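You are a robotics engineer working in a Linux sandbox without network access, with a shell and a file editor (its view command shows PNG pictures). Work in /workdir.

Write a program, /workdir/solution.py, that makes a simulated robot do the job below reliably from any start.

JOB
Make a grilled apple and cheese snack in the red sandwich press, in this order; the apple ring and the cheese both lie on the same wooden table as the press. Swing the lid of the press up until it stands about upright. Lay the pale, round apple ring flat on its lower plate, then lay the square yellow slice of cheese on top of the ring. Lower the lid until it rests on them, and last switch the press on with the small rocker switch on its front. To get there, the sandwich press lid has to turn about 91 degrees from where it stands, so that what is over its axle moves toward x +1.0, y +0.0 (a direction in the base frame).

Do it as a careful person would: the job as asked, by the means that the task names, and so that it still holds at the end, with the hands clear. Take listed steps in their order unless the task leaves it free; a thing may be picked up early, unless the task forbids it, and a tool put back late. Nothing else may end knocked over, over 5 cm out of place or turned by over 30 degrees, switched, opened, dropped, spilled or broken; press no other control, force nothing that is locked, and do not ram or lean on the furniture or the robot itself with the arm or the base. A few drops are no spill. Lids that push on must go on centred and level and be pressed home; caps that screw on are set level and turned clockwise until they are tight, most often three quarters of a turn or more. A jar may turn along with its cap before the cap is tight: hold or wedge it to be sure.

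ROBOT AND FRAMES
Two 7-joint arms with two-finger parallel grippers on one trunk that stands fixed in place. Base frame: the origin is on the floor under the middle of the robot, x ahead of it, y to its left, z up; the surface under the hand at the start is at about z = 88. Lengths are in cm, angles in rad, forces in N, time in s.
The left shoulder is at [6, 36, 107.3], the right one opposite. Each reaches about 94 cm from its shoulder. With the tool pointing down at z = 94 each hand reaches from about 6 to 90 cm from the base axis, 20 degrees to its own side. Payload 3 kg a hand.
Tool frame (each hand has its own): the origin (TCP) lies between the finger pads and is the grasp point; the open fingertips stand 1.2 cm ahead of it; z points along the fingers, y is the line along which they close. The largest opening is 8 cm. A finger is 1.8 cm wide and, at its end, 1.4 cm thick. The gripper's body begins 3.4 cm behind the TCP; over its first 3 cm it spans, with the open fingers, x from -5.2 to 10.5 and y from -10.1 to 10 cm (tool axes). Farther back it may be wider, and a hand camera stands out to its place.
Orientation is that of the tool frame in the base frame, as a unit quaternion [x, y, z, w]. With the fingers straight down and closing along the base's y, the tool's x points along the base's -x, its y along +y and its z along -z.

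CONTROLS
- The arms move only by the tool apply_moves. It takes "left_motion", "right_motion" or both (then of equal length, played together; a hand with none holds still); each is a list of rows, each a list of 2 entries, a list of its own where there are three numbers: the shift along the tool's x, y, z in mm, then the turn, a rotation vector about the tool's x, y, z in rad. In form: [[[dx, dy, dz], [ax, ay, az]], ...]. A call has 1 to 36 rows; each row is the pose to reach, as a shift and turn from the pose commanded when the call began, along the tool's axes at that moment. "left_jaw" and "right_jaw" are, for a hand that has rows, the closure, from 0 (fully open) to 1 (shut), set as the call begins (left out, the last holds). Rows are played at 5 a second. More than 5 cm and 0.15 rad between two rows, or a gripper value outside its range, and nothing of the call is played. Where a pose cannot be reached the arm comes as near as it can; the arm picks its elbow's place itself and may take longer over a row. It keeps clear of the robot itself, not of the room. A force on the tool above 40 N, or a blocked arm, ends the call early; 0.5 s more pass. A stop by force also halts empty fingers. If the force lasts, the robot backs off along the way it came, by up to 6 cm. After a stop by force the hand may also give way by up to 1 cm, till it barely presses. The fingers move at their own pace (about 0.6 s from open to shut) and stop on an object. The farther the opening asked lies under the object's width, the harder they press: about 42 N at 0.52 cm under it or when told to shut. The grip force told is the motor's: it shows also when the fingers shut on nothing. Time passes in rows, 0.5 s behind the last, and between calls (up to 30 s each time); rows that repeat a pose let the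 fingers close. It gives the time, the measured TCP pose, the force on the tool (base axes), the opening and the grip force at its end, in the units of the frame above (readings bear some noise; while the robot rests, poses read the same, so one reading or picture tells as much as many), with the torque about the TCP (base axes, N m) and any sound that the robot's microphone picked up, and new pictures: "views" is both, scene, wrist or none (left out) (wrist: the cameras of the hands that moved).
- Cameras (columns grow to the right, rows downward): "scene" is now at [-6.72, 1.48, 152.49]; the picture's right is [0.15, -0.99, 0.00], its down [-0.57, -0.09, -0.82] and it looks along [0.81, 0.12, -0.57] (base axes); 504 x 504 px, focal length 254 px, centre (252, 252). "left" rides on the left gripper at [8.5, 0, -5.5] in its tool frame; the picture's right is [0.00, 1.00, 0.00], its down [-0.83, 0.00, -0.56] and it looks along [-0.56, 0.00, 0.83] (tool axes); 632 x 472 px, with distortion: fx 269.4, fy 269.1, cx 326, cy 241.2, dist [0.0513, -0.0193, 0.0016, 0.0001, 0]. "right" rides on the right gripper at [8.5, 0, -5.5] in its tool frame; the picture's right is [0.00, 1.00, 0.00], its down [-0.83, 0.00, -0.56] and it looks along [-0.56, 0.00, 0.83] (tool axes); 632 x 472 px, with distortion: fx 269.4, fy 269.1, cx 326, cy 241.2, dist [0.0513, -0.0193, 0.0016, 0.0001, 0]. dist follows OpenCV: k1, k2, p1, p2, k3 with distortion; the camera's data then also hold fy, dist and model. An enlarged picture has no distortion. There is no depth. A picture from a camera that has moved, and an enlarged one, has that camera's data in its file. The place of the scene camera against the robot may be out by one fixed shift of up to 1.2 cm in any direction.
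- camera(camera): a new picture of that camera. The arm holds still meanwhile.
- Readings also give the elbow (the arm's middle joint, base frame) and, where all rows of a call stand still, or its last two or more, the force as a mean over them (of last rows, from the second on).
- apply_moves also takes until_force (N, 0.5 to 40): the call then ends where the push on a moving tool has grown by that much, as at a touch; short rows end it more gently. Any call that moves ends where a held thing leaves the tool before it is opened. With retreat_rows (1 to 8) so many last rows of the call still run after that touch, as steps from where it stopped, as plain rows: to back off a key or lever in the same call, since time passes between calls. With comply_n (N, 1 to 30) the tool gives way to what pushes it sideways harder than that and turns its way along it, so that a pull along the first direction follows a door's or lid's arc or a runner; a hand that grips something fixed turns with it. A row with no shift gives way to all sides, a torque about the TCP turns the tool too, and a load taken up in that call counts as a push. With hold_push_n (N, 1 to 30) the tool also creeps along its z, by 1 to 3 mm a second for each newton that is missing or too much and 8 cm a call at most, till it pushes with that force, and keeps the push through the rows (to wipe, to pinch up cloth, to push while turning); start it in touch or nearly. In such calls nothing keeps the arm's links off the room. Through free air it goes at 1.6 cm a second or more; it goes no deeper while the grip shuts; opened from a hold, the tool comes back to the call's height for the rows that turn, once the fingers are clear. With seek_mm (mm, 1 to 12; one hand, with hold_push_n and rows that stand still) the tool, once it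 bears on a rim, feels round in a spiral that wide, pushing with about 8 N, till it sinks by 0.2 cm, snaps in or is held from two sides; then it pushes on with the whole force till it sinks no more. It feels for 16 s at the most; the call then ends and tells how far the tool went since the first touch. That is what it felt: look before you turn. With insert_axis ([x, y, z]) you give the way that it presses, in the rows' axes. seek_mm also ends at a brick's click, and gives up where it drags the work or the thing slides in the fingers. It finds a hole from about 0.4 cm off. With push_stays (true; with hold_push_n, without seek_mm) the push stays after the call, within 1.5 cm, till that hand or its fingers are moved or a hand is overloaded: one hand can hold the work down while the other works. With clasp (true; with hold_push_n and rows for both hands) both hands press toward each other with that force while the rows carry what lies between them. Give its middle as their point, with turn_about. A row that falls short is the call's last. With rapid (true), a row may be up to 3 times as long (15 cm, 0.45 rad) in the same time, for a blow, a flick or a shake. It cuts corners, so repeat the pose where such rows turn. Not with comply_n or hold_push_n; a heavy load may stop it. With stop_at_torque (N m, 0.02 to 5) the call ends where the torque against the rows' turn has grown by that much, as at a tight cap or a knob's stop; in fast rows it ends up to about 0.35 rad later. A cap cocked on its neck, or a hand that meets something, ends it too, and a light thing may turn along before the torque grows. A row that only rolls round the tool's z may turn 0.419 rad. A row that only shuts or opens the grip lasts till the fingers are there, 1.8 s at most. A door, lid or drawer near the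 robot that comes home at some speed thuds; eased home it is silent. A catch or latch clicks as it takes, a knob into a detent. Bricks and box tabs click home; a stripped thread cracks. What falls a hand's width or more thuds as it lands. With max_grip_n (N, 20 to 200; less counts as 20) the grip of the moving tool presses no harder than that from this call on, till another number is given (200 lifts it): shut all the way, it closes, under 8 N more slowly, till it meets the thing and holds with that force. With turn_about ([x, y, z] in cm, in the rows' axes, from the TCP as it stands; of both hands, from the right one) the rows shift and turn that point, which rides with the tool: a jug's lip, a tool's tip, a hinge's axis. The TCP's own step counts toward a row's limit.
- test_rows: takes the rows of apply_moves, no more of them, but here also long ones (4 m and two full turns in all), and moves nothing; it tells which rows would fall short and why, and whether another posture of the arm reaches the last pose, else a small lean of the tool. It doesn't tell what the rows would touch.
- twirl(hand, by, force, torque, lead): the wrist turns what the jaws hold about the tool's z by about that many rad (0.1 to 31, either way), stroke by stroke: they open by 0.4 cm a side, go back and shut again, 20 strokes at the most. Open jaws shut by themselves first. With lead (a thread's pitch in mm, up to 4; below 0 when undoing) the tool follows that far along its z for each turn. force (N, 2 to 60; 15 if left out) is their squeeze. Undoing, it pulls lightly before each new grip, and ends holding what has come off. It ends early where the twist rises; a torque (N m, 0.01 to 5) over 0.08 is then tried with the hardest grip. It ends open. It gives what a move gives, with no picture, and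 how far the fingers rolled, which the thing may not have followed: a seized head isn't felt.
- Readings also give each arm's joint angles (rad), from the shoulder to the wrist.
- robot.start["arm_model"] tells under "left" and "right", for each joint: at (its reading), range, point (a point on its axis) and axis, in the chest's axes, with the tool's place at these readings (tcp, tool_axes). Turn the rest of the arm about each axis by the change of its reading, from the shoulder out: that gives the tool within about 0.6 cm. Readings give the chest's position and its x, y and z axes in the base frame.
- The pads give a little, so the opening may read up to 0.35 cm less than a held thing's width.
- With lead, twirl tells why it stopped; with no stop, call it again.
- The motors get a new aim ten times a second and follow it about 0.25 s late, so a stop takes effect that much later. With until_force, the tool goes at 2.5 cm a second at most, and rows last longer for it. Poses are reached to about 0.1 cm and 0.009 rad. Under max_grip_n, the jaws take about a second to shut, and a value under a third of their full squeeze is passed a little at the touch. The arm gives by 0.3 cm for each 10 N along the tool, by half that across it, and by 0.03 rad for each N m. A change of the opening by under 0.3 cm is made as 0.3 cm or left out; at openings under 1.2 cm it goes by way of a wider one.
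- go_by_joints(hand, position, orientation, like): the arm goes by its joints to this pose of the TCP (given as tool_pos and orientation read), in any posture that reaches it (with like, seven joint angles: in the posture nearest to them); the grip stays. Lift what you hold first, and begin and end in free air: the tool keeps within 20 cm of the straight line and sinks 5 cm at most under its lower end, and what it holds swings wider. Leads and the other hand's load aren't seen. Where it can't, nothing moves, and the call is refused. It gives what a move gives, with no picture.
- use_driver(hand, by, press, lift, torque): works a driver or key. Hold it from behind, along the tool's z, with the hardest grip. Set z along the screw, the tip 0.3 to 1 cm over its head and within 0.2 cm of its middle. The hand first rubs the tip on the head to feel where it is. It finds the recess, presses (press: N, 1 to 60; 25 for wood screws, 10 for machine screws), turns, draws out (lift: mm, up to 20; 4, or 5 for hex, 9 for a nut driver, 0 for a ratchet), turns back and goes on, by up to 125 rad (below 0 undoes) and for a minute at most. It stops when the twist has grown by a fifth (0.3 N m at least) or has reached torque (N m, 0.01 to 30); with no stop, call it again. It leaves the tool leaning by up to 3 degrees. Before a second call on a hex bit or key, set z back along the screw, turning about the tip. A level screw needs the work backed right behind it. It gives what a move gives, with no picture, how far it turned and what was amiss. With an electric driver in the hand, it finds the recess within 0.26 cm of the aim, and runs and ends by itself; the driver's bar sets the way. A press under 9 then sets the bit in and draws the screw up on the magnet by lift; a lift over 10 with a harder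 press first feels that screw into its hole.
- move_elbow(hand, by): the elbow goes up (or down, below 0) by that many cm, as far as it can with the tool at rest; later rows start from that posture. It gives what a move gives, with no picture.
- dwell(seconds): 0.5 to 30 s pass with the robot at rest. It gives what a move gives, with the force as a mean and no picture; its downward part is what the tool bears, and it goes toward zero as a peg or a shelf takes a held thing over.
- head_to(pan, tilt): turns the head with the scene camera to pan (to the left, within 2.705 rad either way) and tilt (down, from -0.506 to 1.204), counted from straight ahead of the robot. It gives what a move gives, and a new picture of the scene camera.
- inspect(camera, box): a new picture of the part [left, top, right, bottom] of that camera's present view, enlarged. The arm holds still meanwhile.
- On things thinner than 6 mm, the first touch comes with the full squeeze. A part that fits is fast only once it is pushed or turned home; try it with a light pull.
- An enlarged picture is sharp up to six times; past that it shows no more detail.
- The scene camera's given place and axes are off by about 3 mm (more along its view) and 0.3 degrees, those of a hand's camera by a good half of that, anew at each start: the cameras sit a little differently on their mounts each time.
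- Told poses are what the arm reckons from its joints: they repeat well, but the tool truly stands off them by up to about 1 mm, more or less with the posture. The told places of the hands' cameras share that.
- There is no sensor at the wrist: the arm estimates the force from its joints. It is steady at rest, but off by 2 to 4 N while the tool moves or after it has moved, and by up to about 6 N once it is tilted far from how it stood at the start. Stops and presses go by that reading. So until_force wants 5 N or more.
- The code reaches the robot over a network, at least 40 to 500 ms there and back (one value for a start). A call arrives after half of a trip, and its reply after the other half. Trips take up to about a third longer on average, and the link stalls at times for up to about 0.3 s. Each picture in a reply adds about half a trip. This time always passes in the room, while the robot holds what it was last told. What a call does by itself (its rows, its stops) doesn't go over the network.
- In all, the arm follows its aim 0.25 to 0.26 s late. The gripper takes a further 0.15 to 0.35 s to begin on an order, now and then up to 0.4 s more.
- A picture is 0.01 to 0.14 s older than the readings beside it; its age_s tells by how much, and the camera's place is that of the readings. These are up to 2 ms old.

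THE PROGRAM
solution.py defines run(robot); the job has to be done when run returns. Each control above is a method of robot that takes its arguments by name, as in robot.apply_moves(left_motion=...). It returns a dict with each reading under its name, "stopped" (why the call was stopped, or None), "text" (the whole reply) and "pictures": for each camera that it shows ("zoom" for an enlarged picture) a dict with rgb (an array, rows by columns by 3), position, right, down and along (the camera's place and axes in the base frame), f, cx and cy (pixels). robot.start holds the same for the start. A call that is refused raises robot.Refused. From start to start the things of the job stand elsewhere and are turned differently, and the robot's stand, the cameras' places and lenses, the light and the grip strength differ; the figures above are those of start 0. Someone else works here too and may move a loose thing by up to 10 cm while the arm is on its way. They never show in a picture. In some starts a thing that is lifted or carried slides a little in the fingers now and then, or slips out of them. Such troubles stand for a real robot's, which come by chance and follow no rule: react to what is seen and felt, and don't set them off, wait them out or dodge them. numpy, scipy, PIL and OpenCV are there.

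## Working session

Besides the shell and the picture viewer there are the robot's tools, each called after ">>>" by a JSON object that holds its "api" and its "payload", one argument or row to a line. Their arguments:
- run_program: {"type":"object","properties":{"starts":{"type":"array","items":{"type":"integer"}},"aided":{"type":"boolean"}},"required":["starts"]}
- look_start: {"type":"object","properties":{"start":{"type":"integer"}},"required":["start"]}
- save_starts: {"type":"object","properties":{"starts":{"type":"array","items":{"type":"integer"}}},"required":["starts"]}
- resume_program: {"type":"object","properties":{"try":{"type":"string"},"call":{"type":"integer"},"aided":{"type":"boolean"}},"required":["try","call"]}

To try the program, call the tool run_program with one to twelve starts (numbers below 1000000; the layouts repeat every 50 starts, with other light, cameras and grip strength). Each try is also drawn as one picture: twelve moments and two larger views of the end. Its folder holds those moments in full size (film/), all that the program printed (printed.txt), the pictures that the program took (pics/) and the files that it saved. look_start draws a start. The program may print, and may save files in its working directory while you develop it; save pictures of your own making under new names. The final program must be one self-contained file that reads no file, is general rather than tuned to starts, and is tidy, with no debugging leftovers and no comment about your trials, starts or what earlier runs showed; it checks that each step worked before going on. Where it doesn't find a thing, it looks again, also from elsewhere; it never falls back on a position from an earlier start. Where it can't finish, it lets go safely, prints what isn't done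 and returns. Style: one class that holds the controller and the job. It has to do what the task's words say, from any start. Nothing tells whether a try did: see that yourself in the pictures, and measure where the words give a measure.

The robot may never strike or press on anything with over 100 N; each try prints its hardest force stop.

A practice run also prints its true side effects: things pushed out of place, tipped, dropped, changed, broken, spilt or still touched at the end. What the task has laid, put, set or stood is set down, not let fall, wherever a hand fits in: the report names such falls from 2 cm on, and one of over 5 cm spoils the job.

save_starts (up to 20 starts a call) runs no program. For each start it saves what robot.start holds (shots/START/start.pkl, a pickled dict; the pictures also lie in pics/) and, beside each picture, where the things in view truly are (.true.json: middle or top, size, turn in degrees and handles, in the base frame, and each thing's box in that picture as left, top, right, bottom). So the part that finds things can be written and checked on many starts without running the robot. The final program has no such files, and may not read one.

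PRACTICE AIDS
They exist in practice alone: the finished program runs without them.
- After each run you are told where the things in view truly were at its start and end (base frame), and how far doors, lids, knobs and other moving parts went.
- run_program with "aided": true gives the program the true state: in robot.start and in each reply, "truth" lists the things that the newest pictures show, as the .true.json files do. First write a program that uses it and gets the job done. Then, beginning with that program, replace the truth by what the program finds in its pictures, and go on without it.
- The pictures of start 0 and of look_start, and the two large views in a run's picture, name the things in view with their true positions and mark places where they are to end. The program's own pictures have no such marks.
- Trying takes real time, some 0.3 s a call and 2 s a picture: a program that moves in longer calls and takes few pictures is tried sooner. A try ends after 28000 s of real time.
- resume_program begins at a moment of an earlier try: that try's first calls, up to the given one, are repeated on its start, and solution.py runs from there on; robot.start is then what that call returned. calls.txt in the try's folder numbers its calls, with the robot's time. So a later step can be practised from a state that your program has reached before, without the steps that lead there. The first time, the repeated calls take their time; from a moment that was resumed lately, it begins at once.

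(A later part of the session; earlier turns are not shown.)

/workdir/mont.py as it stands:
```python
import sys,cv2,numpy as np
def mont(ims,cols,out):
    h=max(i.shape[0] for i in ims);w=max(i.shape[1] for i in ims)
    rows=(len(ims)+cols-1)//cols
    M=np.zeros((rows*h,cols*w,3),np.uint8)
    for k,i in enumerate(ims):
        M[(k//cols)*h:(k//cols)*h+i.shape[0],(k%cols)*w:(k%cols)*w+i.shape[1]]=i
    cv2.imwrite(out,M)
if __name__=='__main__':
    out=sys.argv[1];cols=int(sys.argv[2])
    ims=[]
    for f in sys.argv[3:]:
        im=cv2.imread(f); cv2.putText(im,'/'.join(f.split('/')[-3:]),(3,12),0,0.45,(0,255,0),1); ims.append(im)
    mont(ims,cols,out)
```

```bash
cd /workdir; cut -c1-150 runs/007_start0/printed.txt | head -26; ls runs/007_start0/pics/*.png | xargs -n1 basename | tr '\n' ' '; python3 mont.py v/a.png 3 $(ls runs/007_start0/pics/*.png | sed -n '1,8p;$p')
```

```text
t=128.4 right [ 34.99 -37.93 135.05] err [-0.01  0.07  0.05] 0.008 F [-0.2, 0.1, -1.3] T [-0.15, -0.07, 0.13] w 7.96 0.0 q [0.185, -0.714, -0.131, 1.9
t=131.2 left [ 41.94  10.02 118.  ] err [-0.06  0.02  0.  ] 0.008 F [1.3, 2.6, 1.9] T [-0.13, 0.14, -0.23] w 7.98 0.0 q [0.454, -0.368, 0.148, 2.169, 
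t=134.6 left [ 49.29  -9.26 106.99] err [-0.03 -0.08  0.14] 0.004 F [0.2, 0.2, 1.9] T [-0.09, 0.08, -0.05] w 7.98 0.0 q [0.471, 0.068, 0.417, 2.182, -
t=136.2 left [48.35 -9.15 96.81] err [ 0.03  0.03 -0.04] 0.004 F [0.5, -1.7, 2.9] T [0.27, 0.26, 0.04] w 7.98 0.0 q [0.508, 0.246, 0.414, 2.204, -1.81
[('sandwich press lid', 3.1, [70.4, 5.0, 98.1]), ('sandwich press switch', -7.0, [58.9, -6.0, 90.8]), ('sandwich press', None, [72.6, 5.0, 91.4])]
t=139.5 left [52.58 -9.72 94.16] err [ 0.06  0.05 -0.04] 0.007 F [0.1, -0.3, 3.1] T [0.31, -0.01, 0.14] w 7.98 0.1 q [0.496, 0.379, 0.379, 2.091, -1.8
[('sandwich press lid', 3.1, [70.4, 5.0, 98.1]), ('sandwich press switch', -7.0, [58.9, -6.0, 90.8]), ('sandwich press', None, [72.6, 5.0, 91.4])]
t=142.6 left [ 56.5  -10.32  91.59] err [-0.02  0.04  0.04] 0.005 F [-0.1, -1.4, 2.2] T [0.01, 0.11, 0.26] w 7.98 0.0 q [0.485, 0.504, 0.349, 1.967, -
[('sandwich press lid', 3.1, [70.4, 5.0, 98.1]), ('sandwich press switch', -7.0, [58.9, -6.0, 90.8]), ('sandwich press', None, [72.6, 5.0, 91.4])]
t=144.1 left [ 57.09 -10.42  91.54] err [-0.03 -0.06 -0.01] 0.005 F [0.0, -0.1, 1.5] T [-0.07, 0.03, 0.13] w 7.98 0.1 q [0.483, 0.517, 0.346, 1.95, -1
[('sandwich press lid', 3.1, [70.4, 5.0, 98.1]), ('sandwich press switch', -7.0, [58.9, -6.0, 90.8]), ('sandwich press', None, [72.6, 5.0, 91.4])]
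t=145.6 left [ 57.32 -10.31  91.54] err [ 0.05  0.05 -0.01] 0.005 F [-0.4, -0.7, 1.0] T [-0.03, 0.0, 0.12] w 7.98 0.1 q [0.48, 0.518, 0.344, 1.948, -1
[('sandwich press lid', 3.1, [70.4, 5.0, 98.1]), ('sandwich press switch', -7.0, [58.9, -6.0, 90.8]), ('sandwich press', None, [72.6, 5.0, 91.4])]
t=147.1 left [ 57.4  -10.4   91.54] err [-0.02 -0.04 -0.01] 0.005 F [-1.0, -0.8, 1.3] T [0.02, 0.11, 0.12] w 7.98 0.0 q [0.48, 0.52, 0.344, 1.943, -1.
[('sandwich press lid', 3.1, [70.4, 5.0, 98.1]), ('sandwich press switch', -6.9, [58.9, -6.0, 90.8]), ('sandwich press', None, [72.6, 5.0, 91.4])]
t=148.5 left [ 57.43 -10.42  91.57] err [-0.14 -0.06  0.02] 0.008 F [-3.2, -1.1, 0.8] T [0.05, 0.04, 0.18] w 7.98 0.0 q [0.482, 0.522, 0.344, 1.941, -
[('sandwich press lid', 3.1, [70.4, 5.0, 98.1]), ('sandwich press switch', -6.7, [58.9, -6.0, 90.8]), ('sandwich press', None, [72.6, 5.0, 91.4])]
t=150.0 left [ 57.42 -10.4   91.57] err [-0.3  -0.04  0.02] 0.002 F [-8.9, -0.2, 1.4] T [0.04, 0.1, 0.36] w 7.98 0.5 q [0.482, 0.52, 0.342, 1.943, -1.
[('sandwich press lid', 3.1, [70.4, 5.0, 98.1]), ('sandwich press switch', -5.8, [58.9, -6.0, 90.8]), ('sandwich press', None, [72.6, 5.0, 91.4])]
t=151.5 left [ 57.57 -10.43  91.35] err [-0.3  -0.07 -0.2 ] 0.007 F [-14.1, -0.2, -1.0] T [-0.19, 0.27, 0.51] w 8.0 0.4 q [0.48, 0.529, 0.342, 1.934, 
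[('sandwich press lid', 3.1, [70.4, 5.0, 98.1]), ('sandwich press switch', 7.0, [58.9, -6.0, 90.7]), ('sandwich press', None, [72.6, 5.0, 91.4])]
t=153.0 left [ 58.02 -10.36  91.52] err [ 0.    0.   -0.03] 0.004 F [-14.6, -0.2, -1.8] T [-0.28, 0.14, 0.52] w 8.0 0.7 q [0.476, 0.531, 0.339, 1.927,
[('sandwich press lid', 3.1, [70.7, 5.0, 98.1]), ('sandwich press switch', 7.0, [59.4, -6.3, 90.7]), ('sandwich press', None, [72.9, 5.0, 91.4])]
t=154.4 left [ 58.14 -10.4   91.6 ] err [-0.03 -0.04  0.05] 0.007 F [-15.4, 0.3, -1.4] T [-0.32, 0.03, 0.44] w 8.0 0.8 q [0.476, 0.532, 0.339, 1.922, 
[('sandwich press lid', 3.1, [70.8, 5.0, 98.1]), ('sandwich press switch', 7.0, [59.6, -6.3, 90.7]), ('sandwich press', None, [73.0, 5.0, 91.4])]
t=155.9 left [ 58.3  -10.37  91.51] err [-0.02 -0.01 -0.04] 0.005 F [-16.3, 0.3, -1.6] T [-0.25, -0.06, 0.48] w 8.0 0.4 q [0.476, 0.536, 0.337, 1.918,
089_zoom.png 094_left.png 094_scene.png 095_zoom.png 096_left.png 096_scene.png 097_left.png 097_scene.png 098_left.png 099_left.png 100_left.png 101_left.png 102_left.png 103_left.png 105_left.png 106_left.png 107_left.png 108_left.png 109_left.png 109_scene.png 110_zoom.png 
```

View /workdir/v/a.png

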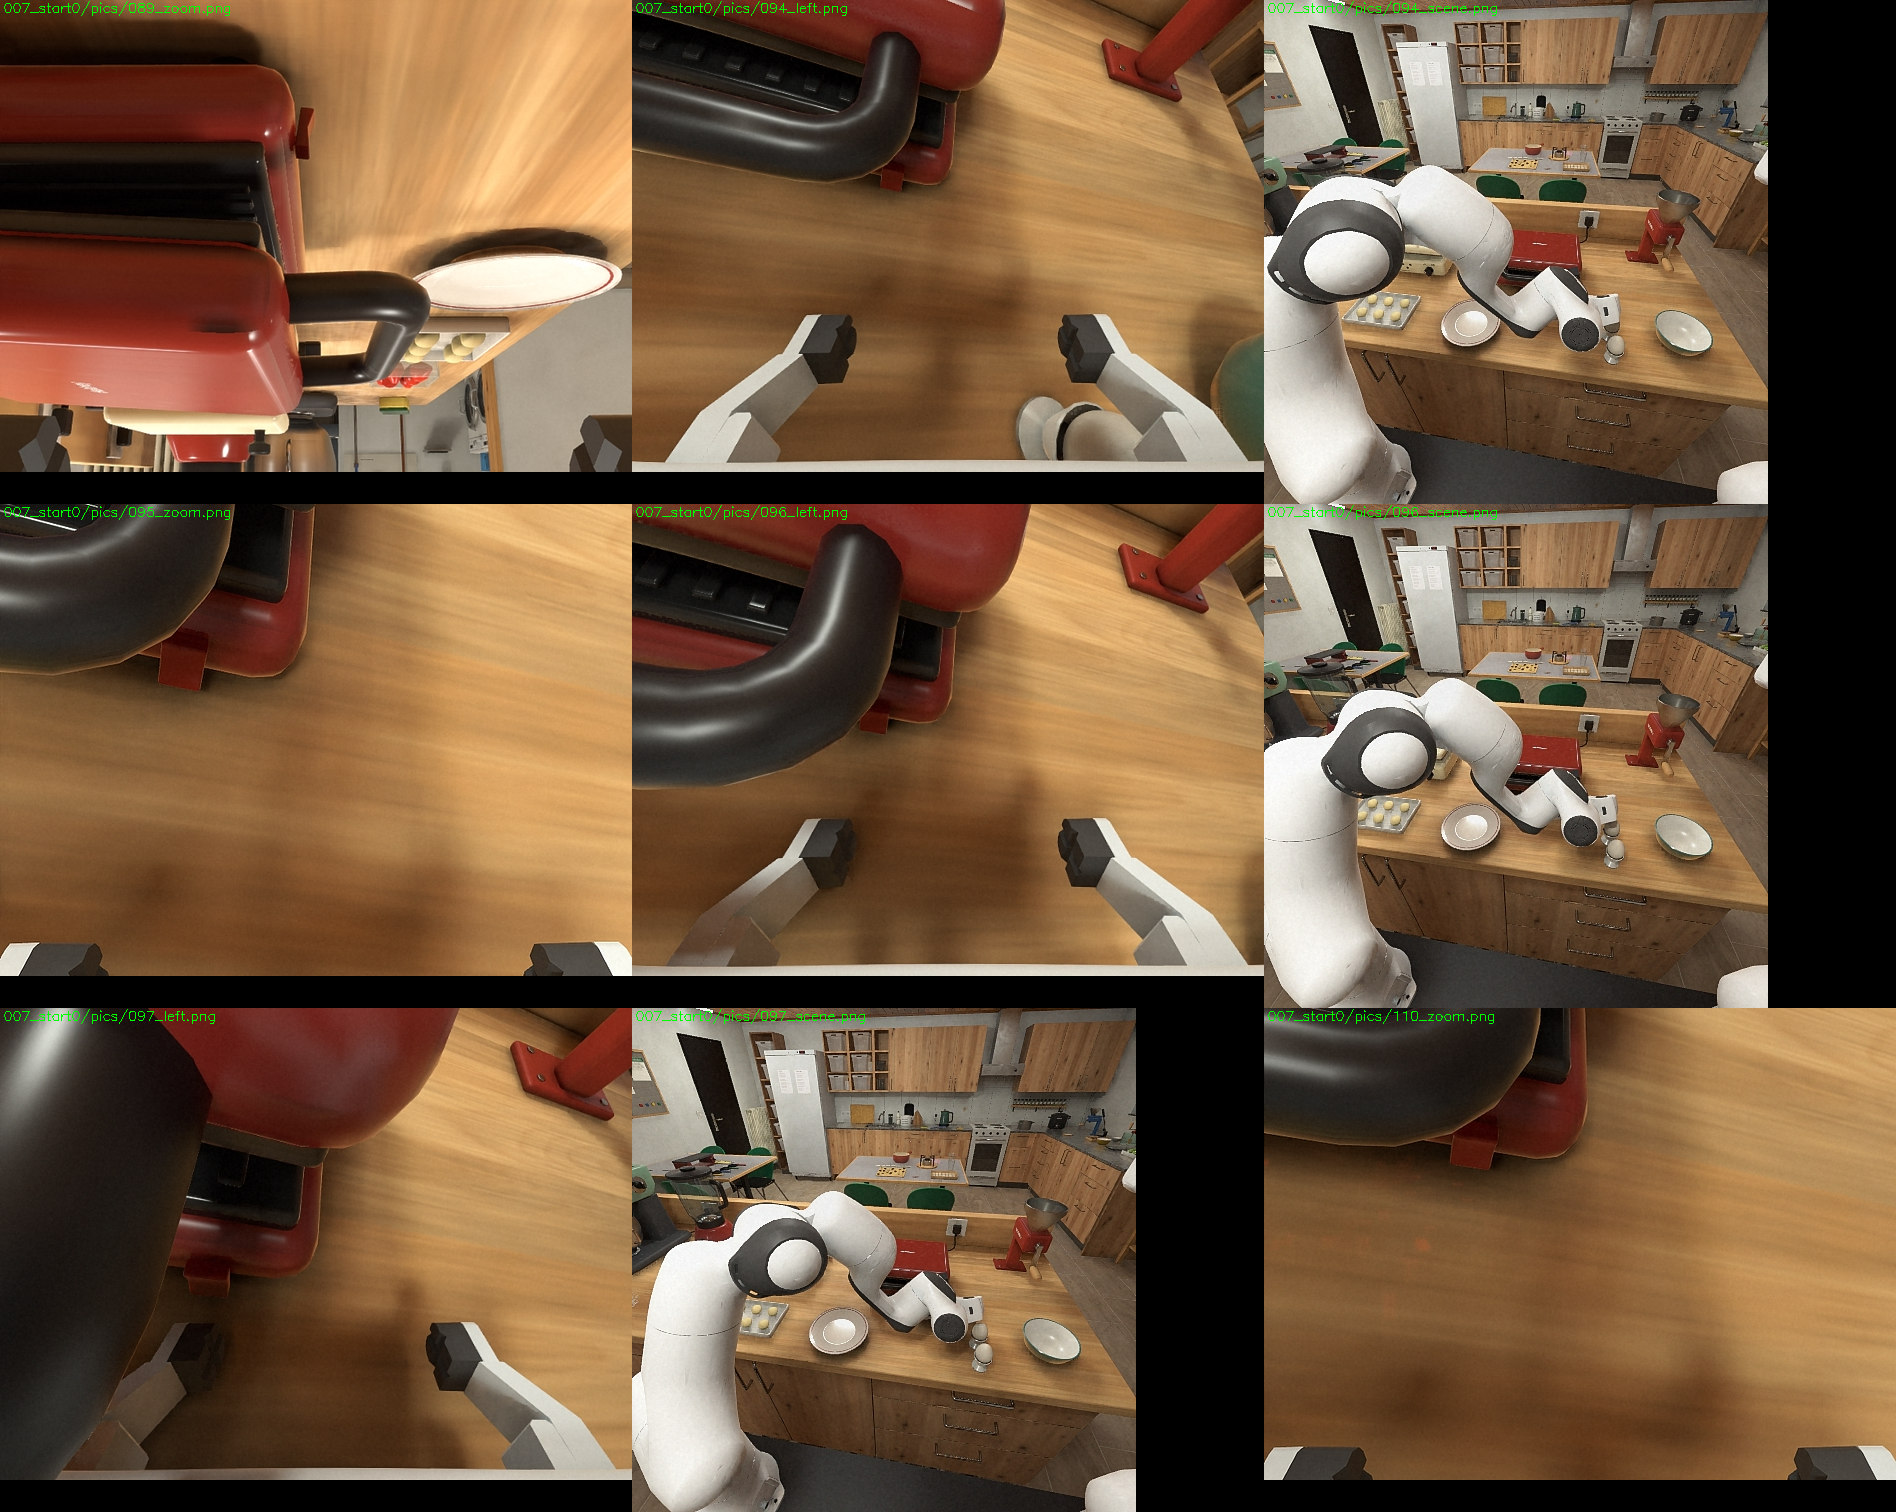

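```bash
cd /workdir; python3 - <<'E'
import cv2
from mont import mont
ims=[]
for f in['098','101','102','103','105','109']:
    im=cv2.imread(f'runs/007_start0/pics/{f}_left.png')
    c=im[200:380,110:350] if f!='109' else im[90:270,130:370]
    ims.append(cv2.resize(c,None,fx=2.6,fy=2.6,interpolation=cv2.INTER_CUBIC))
mont(ims,3,'v/a.png')
E
grep -n -i -E "sound|click" runs/007_start0/printed.txt | head; sed -n 21,22p runs/007_start0/printed.txt
```

```text
[('sandwich press lid', 3.1, [70.4, 5.0, 98.1]), ('sandwich press switch', 7.0, [58.9, -6.0, 90.7]), ('sandwich press', None, [72.6, 5.0, 91.4])]
t=153.0 left [ 58.02 -10.36  91.52] err [ 0.    0.   -0.03] 0.004 F [-14.6, -0.2, -1.8] T [-0.28, 0.14, 0.52] w 8.0 0.7 q [0.476, 0.531, 0.339, 1.927, -1.955, 0.675, -0.538] None 
```

View /workdir/v/a.png

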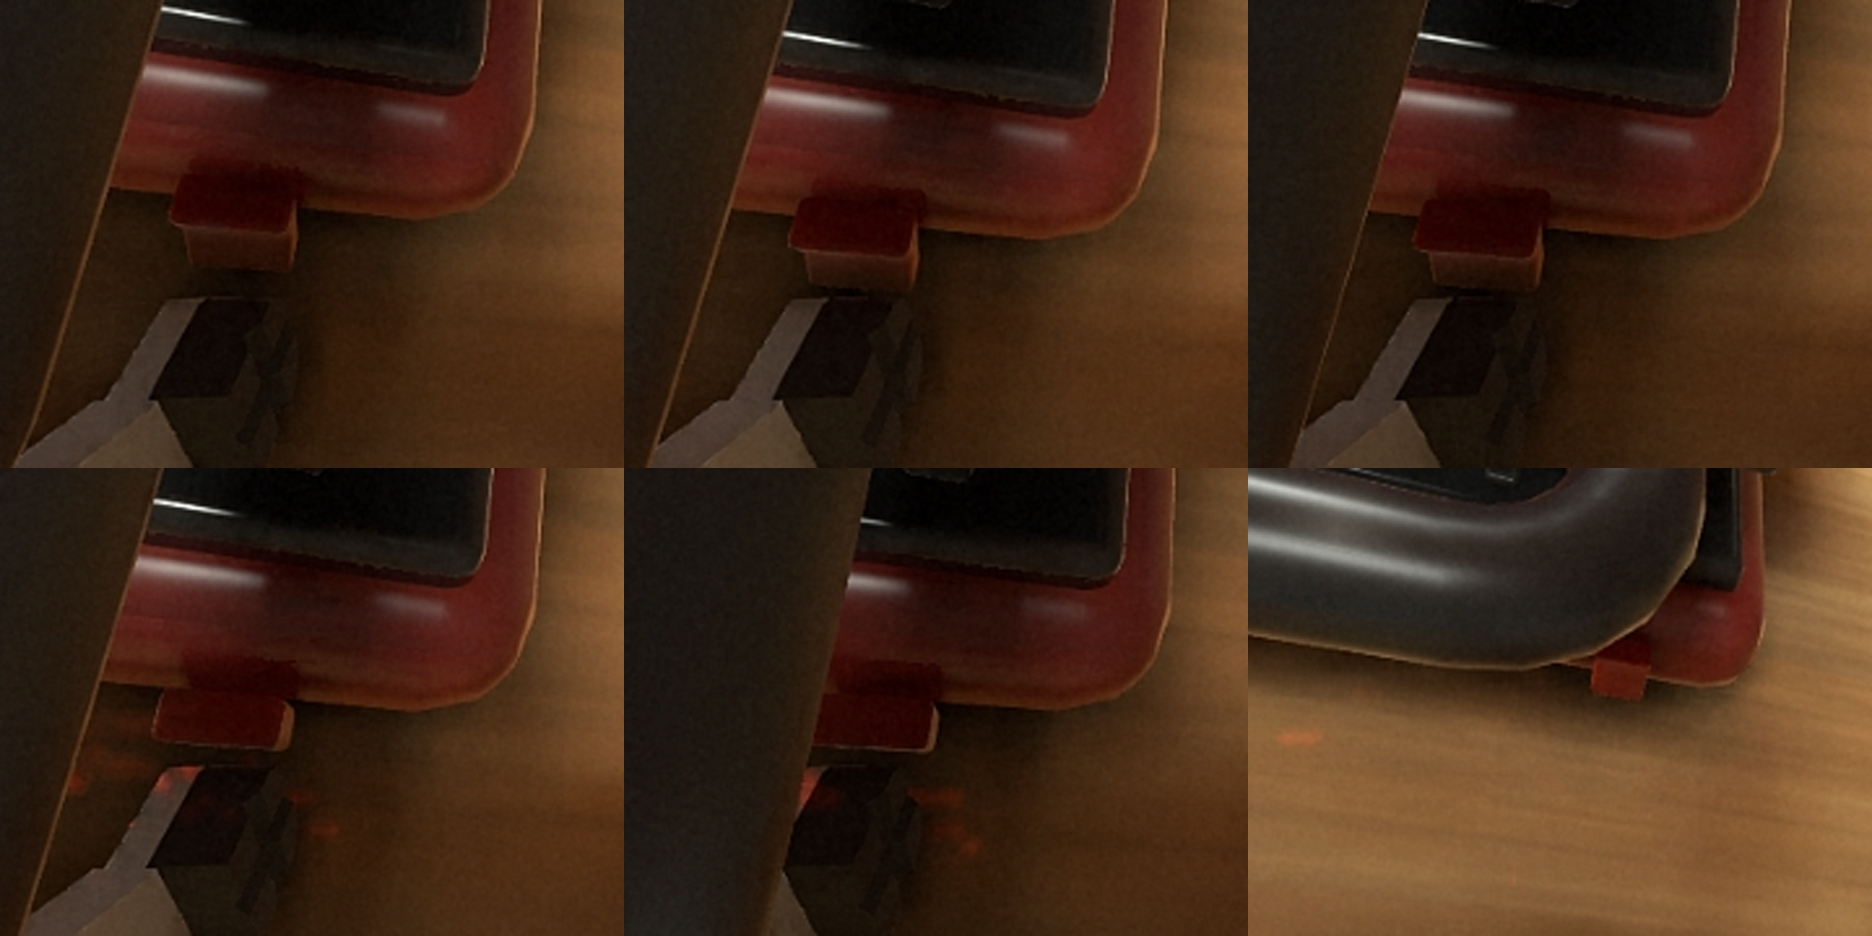

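```bash
cd /workdir; ls; cat base.py; cat ex5.py; cat kin.py; cat geo.py; cat viz.py
```

```text
base.py
ex1.py
ex2.py
ex3.py
ex4.py
ex5.py
geo.py
kin.py
lst.py
mont.py
pics
runs
shots
solution.py
start0
sw.pkl
t1.py
t2.py
t3.py
t4.py
t5.py
t6.py
v
viz.py
import numpy as np, cv2, pickle
from scipy.spatial.transform import Rotation as Rot, Slerp
DOWN=np.array([[-1.,0,0],[0,1,0],[0,0,-1]])
def rz(a): return Rot.from_euler('z',a,degrees=True).as_matrix()
def ry(a): return Rot.from_euler('y',a,degrees=True).as_matrix()
def rx(a): return Rot.from_euler('x',a,degrees=True).as_matrix()
def ori(pitch=90,yaw=0,roll=0):
    return rz(yaw)@ry(pitch-90)@DOWN@rz(roll)
class B:
    def __init__(s,robot):
        s.r=robot; s.last=robot.start; s.n=0
        s.truth={t['name']:t for t in robot.start.get('truth',[])}
    def pose(s,h):
        return np.array(s.last[h+'_tool_pos']),Rot.from_quat(s.last[h+'_orientation']).as_matrix()
    def rows(s,h,way,step=4.,turn=.13):
        p0,R0=s.pose(h); rows=[]; p,R=p0,R0
        for q,Q in way:
            q=np.array(q,float); rv=Rot.from_matrix(R.T@Q).as_rotvec()
            n=max(1,int(np.ceil(max(np.linalg.norm(q-p)/step,np.linalg.norm(rv)/turn))))
            for k in range(1,n+1):
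                pk=p+(q-p)*k/n; Rk=R@Rot.from_rotvec(rv*k/n).as_matrix()
                rows.append([(R0.T@(pk-p0)*10).tolist(),Rot.from_matrix(R0.T@Rk).as_rotvec().tolist()])
            p,R=q,Q
        return rows
    def go(s,h,way,jaw=None,step=4.,turn=.13,hold=0,**kw):
        rows=s.rows(h,way,step,turn); rows+=[rows[-1]]*hold
        assert len(rows)<=36,len(rows)
        kw[h+'_motion']=rows
        if jaw is not None: kw[h+'_jaw']=jaw
        s.last=s.r.apply_moves(**kw); s.show(h,way[-1]); return s.last
    def show(s,h,goal=None):
        r=s.last; p,R=s.pose(h); e=''
        if goal is not None: e='err %s %.3f'%(np.round(p-goal[0],2),Rot.from_matrix(R.T@goal[1]).magnitude())
        print('t=%.1f'%r['time'],h,p,e,'F',r[h+'_contact_force'],'T',r[h+'_torque'],'w',r[h+'_grip_width'],r[h+'_grip_force'],'q',r[h+'_joint angles'],r['stopped'],r.get('sound',''))
    def pic(s,cam,name,box=None):
        r=s.r.camera(camera=cam) if box is None else s.r.inspect(camera=cam,box=box)
        p=r['pictures'][cam if box is None else 'zoom']
        pickle.dump({'pic':p,'truth':r.get('truth')},open(name+'.pkl','wb'))
        return p
def run(robot):
    b=B(robot); px,py=84.4,5; o=np.array([px,py,0])
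    def st(r): print([ (t['name'],t.get('now'),t['centre']) for t in r['truth'] if t['name'] in('sandwich press lid','sandwich press switch','sandwich press')])
    b.go('right',[((58,-23,125),ori(80,90)),((35,-38,135),ori())])
    R=ori(32,-8,160); z=R[:,2]; t=o+[-26.68,-15.36,91.55]; X=np.array([1.,0,0])
    b.go('left',[((42,py+5,118),ori(90,0,80))],jaw=0)
    b.go('left',[(t-10*z+[0,0,10],R)])
    st(b.go('left',[(t-10*z-X,R)],views='both',hold=2))
    b.pic('left','z0',[200,100,450,330])
    st(b.go('left',[(t-5*z-X,R)],step=1,until_force=8,views='both',hold=2))
    st(b.go('left',[(t-1.2*X,R)],step=1,until_force=8,views='both',hold=2))
    for k in np.arange(-.6,.8,.15):
        r=b.go('left',[(t+k*X,R)],hold=3,views='wrist'); st(r)
        if r['stopped'] or np.linalg.norm(r['left_contact_force'])>22: break
    print(r['text'])
    st(b.go('left',[(t-1.2*X,R),(t-10*z-X,R)],step=1,views='both',hold=2))
    b.pic('left','z1',[200,100,450,330])
import numpy as np,pickle
from scipy.spatial.transform import Rotation as Rot
from base import ori,rx,ry,rz
S0=pickle.load(open('/workdir/shots/0/start.pkl','rb'))
class Arm:
    def __init__(s,h,st=S0):
        m=st['arm_model'][h]; s.h=h
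        s.at=np.array(m['at']); s.rng=np.array(m['range']); c=np.array(st['chest position'])
        s.pt=np.array(m['point'])+c; s.ax=np.array(m['axis']); s.ax/=np.linalg.norm(s.ax,axis=1)[:,None]
        s.tcp=np.array(m['tcp'])+c; s.R=Rot.from_matrix(np.array(m['tool_axes']).T).as_matrix()
    def fk(s,q):
        R=np.eye(3);t=np.zeros(3);P=[];A=[]
        for i in range(7):
            P.append(R@s.pt[i]+t);A.append(R@s.ax[i])
            Q=Rot.from_rotvec(s.ax[i]*(q[i]-s.at[i])).as_matrix()
            t=t+R@(s.pt[i]-Q@s.pt[i]); R=R@Q
        return R@s.tcp+t,R@s.R,np.array(P),np.array(A)
    def ik(s,p,R,q,it=30):
        q=np.array(q,float)
        for _ in range(it):
            pp,RR,P,A=s.fk(q)
            e=np.r_[(p-pp)/100,Rot.from_matrix(R@RR.T).as_rotvec()*.3]
            if np.linalg.norm(e)<1e-4: break
            J=np.r_[np.cross(A,pp-P).T/100,A.T*.3]
            dq=J.T@np.linalg.solve(J@J.T+1e-5*np.eye(6),e)
            dq*=min(1,.3/np.abs(dq).max())
            q=np.clip(q+dq,s.rng[:,0],s.rng[:,1])
        return q,np.linalg.norm(e)*100
    def path(s,q,way):
        p,R,_,_=s.fk(q); out=[]
        for p1,R1 in way:
            p1=np.array(p1,float); rv=Rot.from_matrix(R.T@R1).as_rotvec()
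            n=int(max(1,np.linalg.norm(p1-p)/2,np.linalg.norm(rv)/.07))
            for k in range(1,n+1):
                q,e=s.ik(p+(p1-p)*k/n,R@Rot.from_rotvec(rv*k/n).as_matrix(),q)
            p,R=p1,R1; out.append((q,e))
        return out
if __name__=='__main__':
    a=Arm('right'); px,py=84.4,5
    for q,e in a.path(a.at,[((px-40,py-5,110),ori(80)),((px-36,py-9,98),ori(70)),((px-38,py-9,93.5),ori(60)),((px-38,py-9,110),ori(60)),((45,-5,115),ori(90)),((px-20,py-28,112),ori(70,60))]): print(q.round(3),round(e,3))
    print()
    for h,roll,dy in [('right',90,-3),('right',-90,-3),('left',90,3),('left',-90,3)]:
      for px,py in [(74.4,-5),(84.4,5),(79.4,10)]:
        a=Arm(h); print(h,roll,px,py)
        way=[((px-35,py+dy,115),ori(70,0,roll))]
        for f in [0,30,60,92]:
            v=ry(f)@np.array([-30.1,0,1.4]); way.append((np.array([px,py+dy,95.1])+v,ori(65,0,roll)))
        for q,e in a.path(a.at,way): print('  ',q.round(2),round(e,2),a.fk(q)[2][4].round(1))
import numpy as np
from base import ori,rx,ry,rz
def boxpts(lo,hi,d=.7):
    g=[np.linspace(a,b,max(2,int(np.ceil((b-a)/d))+1)) for a,b in zip(lo,hi)]
    P=np.stack(np.meshgrid(*g,indexing='ij'),-1).reshape(-1,3)
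    m=(np.isclose(P,lo)|np.isclose(P,hi)).any(1); return P[m]
def handpts(w):
    s=boxpts((-1,-10.1,-10),(1,10.1,-3.45),.5)
    th=np.minimum(np.interp(s[:,2],[-10,-4,-3.45],[3.15,1.85,1.5]),np.interp(abs(s[:,1]),[3,10],[3.15,1.85]))
    s[:,0]*=th; s[:,1]*=np.interp(s[:,2],[-4.3,-3.45],[1,.95])
    cam=boxpts((-1.2,-1.2,-2.3),(1.2,1.2,0),.5)@ry(-34).T+[8.5,0,-5.5]
    stalk=np.concatenate([np.linspace([3,y,z],[8.5,y,z+2.7],12) for y in(-.5,.5) for z in(-9.3,-10.3)])
    bx=boxpts((-5.2,-1.6,-8),(-3.2,1.6,-4.4),.5)
    a=np.linspace(0,6.28,32); cyl=np.array([(4.4*np.cos(t),4.4*np.sin(t),z) for t in a for z in(-11,-12,-13,-14.5,-16,-18,-20)])
    grip=boxpts((-2.8,-9,-14.5),(2.8,-3,-11)); cab=boxpts((-.7,4,-12.7),(.7,10.1,-10))
    body=np.r_[s,cam,stalk,bx,cyl,grip,cab]
    F=[]
    for sg in(1,-1):
        tip=boxpts((-.9,0,-.6),(.9,1.4,1.2),.3); tip[:,0]*=np.interp(tip[:,2],[.9,1.2],[1,.75])
        sh=boxpts((-1,0,-3.4),(1,1.4,-.6),.4); sh[:,1]+=np.interp(sh[:,2],[-3.4,-2.2,-.6],[1.25,1.25,.15])
        f=np.r_[tip,sh]+[0,w/2,0]; F.append(f*[1,sg,1])
    return body,F
def rbox(P,lo,hi,r=0):
    lo=np.array(lo);hi=np.array(hi)
    q=abs(P-(lo+hi)/2)-(hi-lo)/2+r
    return np.linalg.norm(np.maximum(q,0),axis=-1)+np.minimum(q.max(-1),0)-r
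def seg(P,a,b,r):
    a=np.array(a,float);d=np.array(b)-a;t=np.clip((P-a)@d/(d@d),0,1)
    return np.linalg.norm(P-a-t[...,None]*d,axis=-1)-r
def press_sdf(P,phi=0):
    d={'shell':rbox(P,(-24.95,-14.6,88.9),(-2,14.6,92.7),.8),'plate':rbox(P,(-23.9,-13.8,92),(-3.1,13.8,93.8))}
    Q=(P-[0,0,95.1])@ry(phi)+[0,0,95.1]
    d['lid']=np.minimum(rbox(Q,(-24.95,-14.6,95.5),(-2,14.6,99.6),1.0),rbox(Q,(-23.9,-13.8,94.7),(-3,13.8,96)))
    Qa=Q*1; Qa[...,1]=abs(Qa[...,1])
    d['handle']=np.minimum(np.minimum(seg(Qa,(-30.1,0,96.5),(-30.1,8.8,96.5),1.1),seg(Qa,(-30.1,8.8,96.5),(-28.9,10,96.6),1.2)),seg(Qa,(-28.9,10,96.6),(-24,10,97),1.1))
    d['table']=P[...,2]-88
    return d
import numpy as np,cv2,json,pickle
from base import ori,rx,ry,rz
def load(f):
    p={k:(np.array(v) if isinstance(v,list) else v) for k,v in json.load(open(f[:-4]+'.json')).items()}
    p['rgb']=cv2.imread(f)[:,:,::-1].copy(); return p
def proj(p,X):
    X=np.asarray(X,float); d=X-p['position']; z=d@p['along']
    z=np.where(z>.1,z,np.nan)
    x=d@p['right']/z; y=d@p['down']/z
    if 'dist' in p:
        k1,k2,p1,p2,k3=p['dist']; r=x*x+y*y; g=1+k1*r+k2*r*r+k3*r**3
        x,y=x*g+2*p1*x*y+p2*(r+2*x*x),y*g+p1*(r+2*y*y)+2*p2*x*y
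        x=np.where(r<3,x,np.nan)
    return np.stack([p['f']*x+p['cx']-.5,p.get('fy',p['f'])*y+p['cy']-.5],-1)
def ray(p,u,v):
    K=np.array([[p['f'],0,p['cx']-.5],[0,p.get('fy',p['f']),p['cy']-.5],[0,0,1]])
    x,y=cv2.undistortPoints(np.array([[[u,v]]],float),K,np.array(p.get('dist',np.zeros(5)),float))[0,0]
    return p['along']+x*p['right']+y*p['down']
def hit(p,u,v,ax,val):
    d=ray(p,u,v); return p['position']+d*(val-p['position'][ax])/d[ax]
def draw(p,lines,s=2):
    im=cv2.resize(p['rgb'][:,:,::-1],None,fx=s,fy=s,interpolation=cv2.INTER_CUBIC)
    im=(255*(im/255.)**.7).astype(np.uint8)
    for L,c in lines:
        L=np.asarray(L,float)
        P=np.concatenate([np.linspace(a,b,12) for a,b in zip(L[:-1],L[1:])])
        uv=(proj(p,P)+.5)*s-.5
        for a,b in zip(uv[:-1],uv[1:]):
            if np.isfinite(a).all() and np.isfinite(b).all() and abs(a).max()<9000 and abs(b).max()<9000: cv2.line(im,tuple((a*8).astype(int)),tuple((b*8).astype(int)),c,1,cv2.LINE_AA,3)
    return im
def box(lo,hi,c,T=lambda X:X):
    x0,y0,z0=lo;x1,y1,z1=hi;L=[]
    for z in(z0,z1): L.append([(x0,y0,z),(x1,y0,z),(x1,y1,z),(x0,y1,z),(x0,y0,z)])
    for x in(x0,x1):
        for y in(y0,y1): L.append([(x,y,z0),(x,y,z1)])
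    return [(T(np.array(l,float)),c) for l in L]
```

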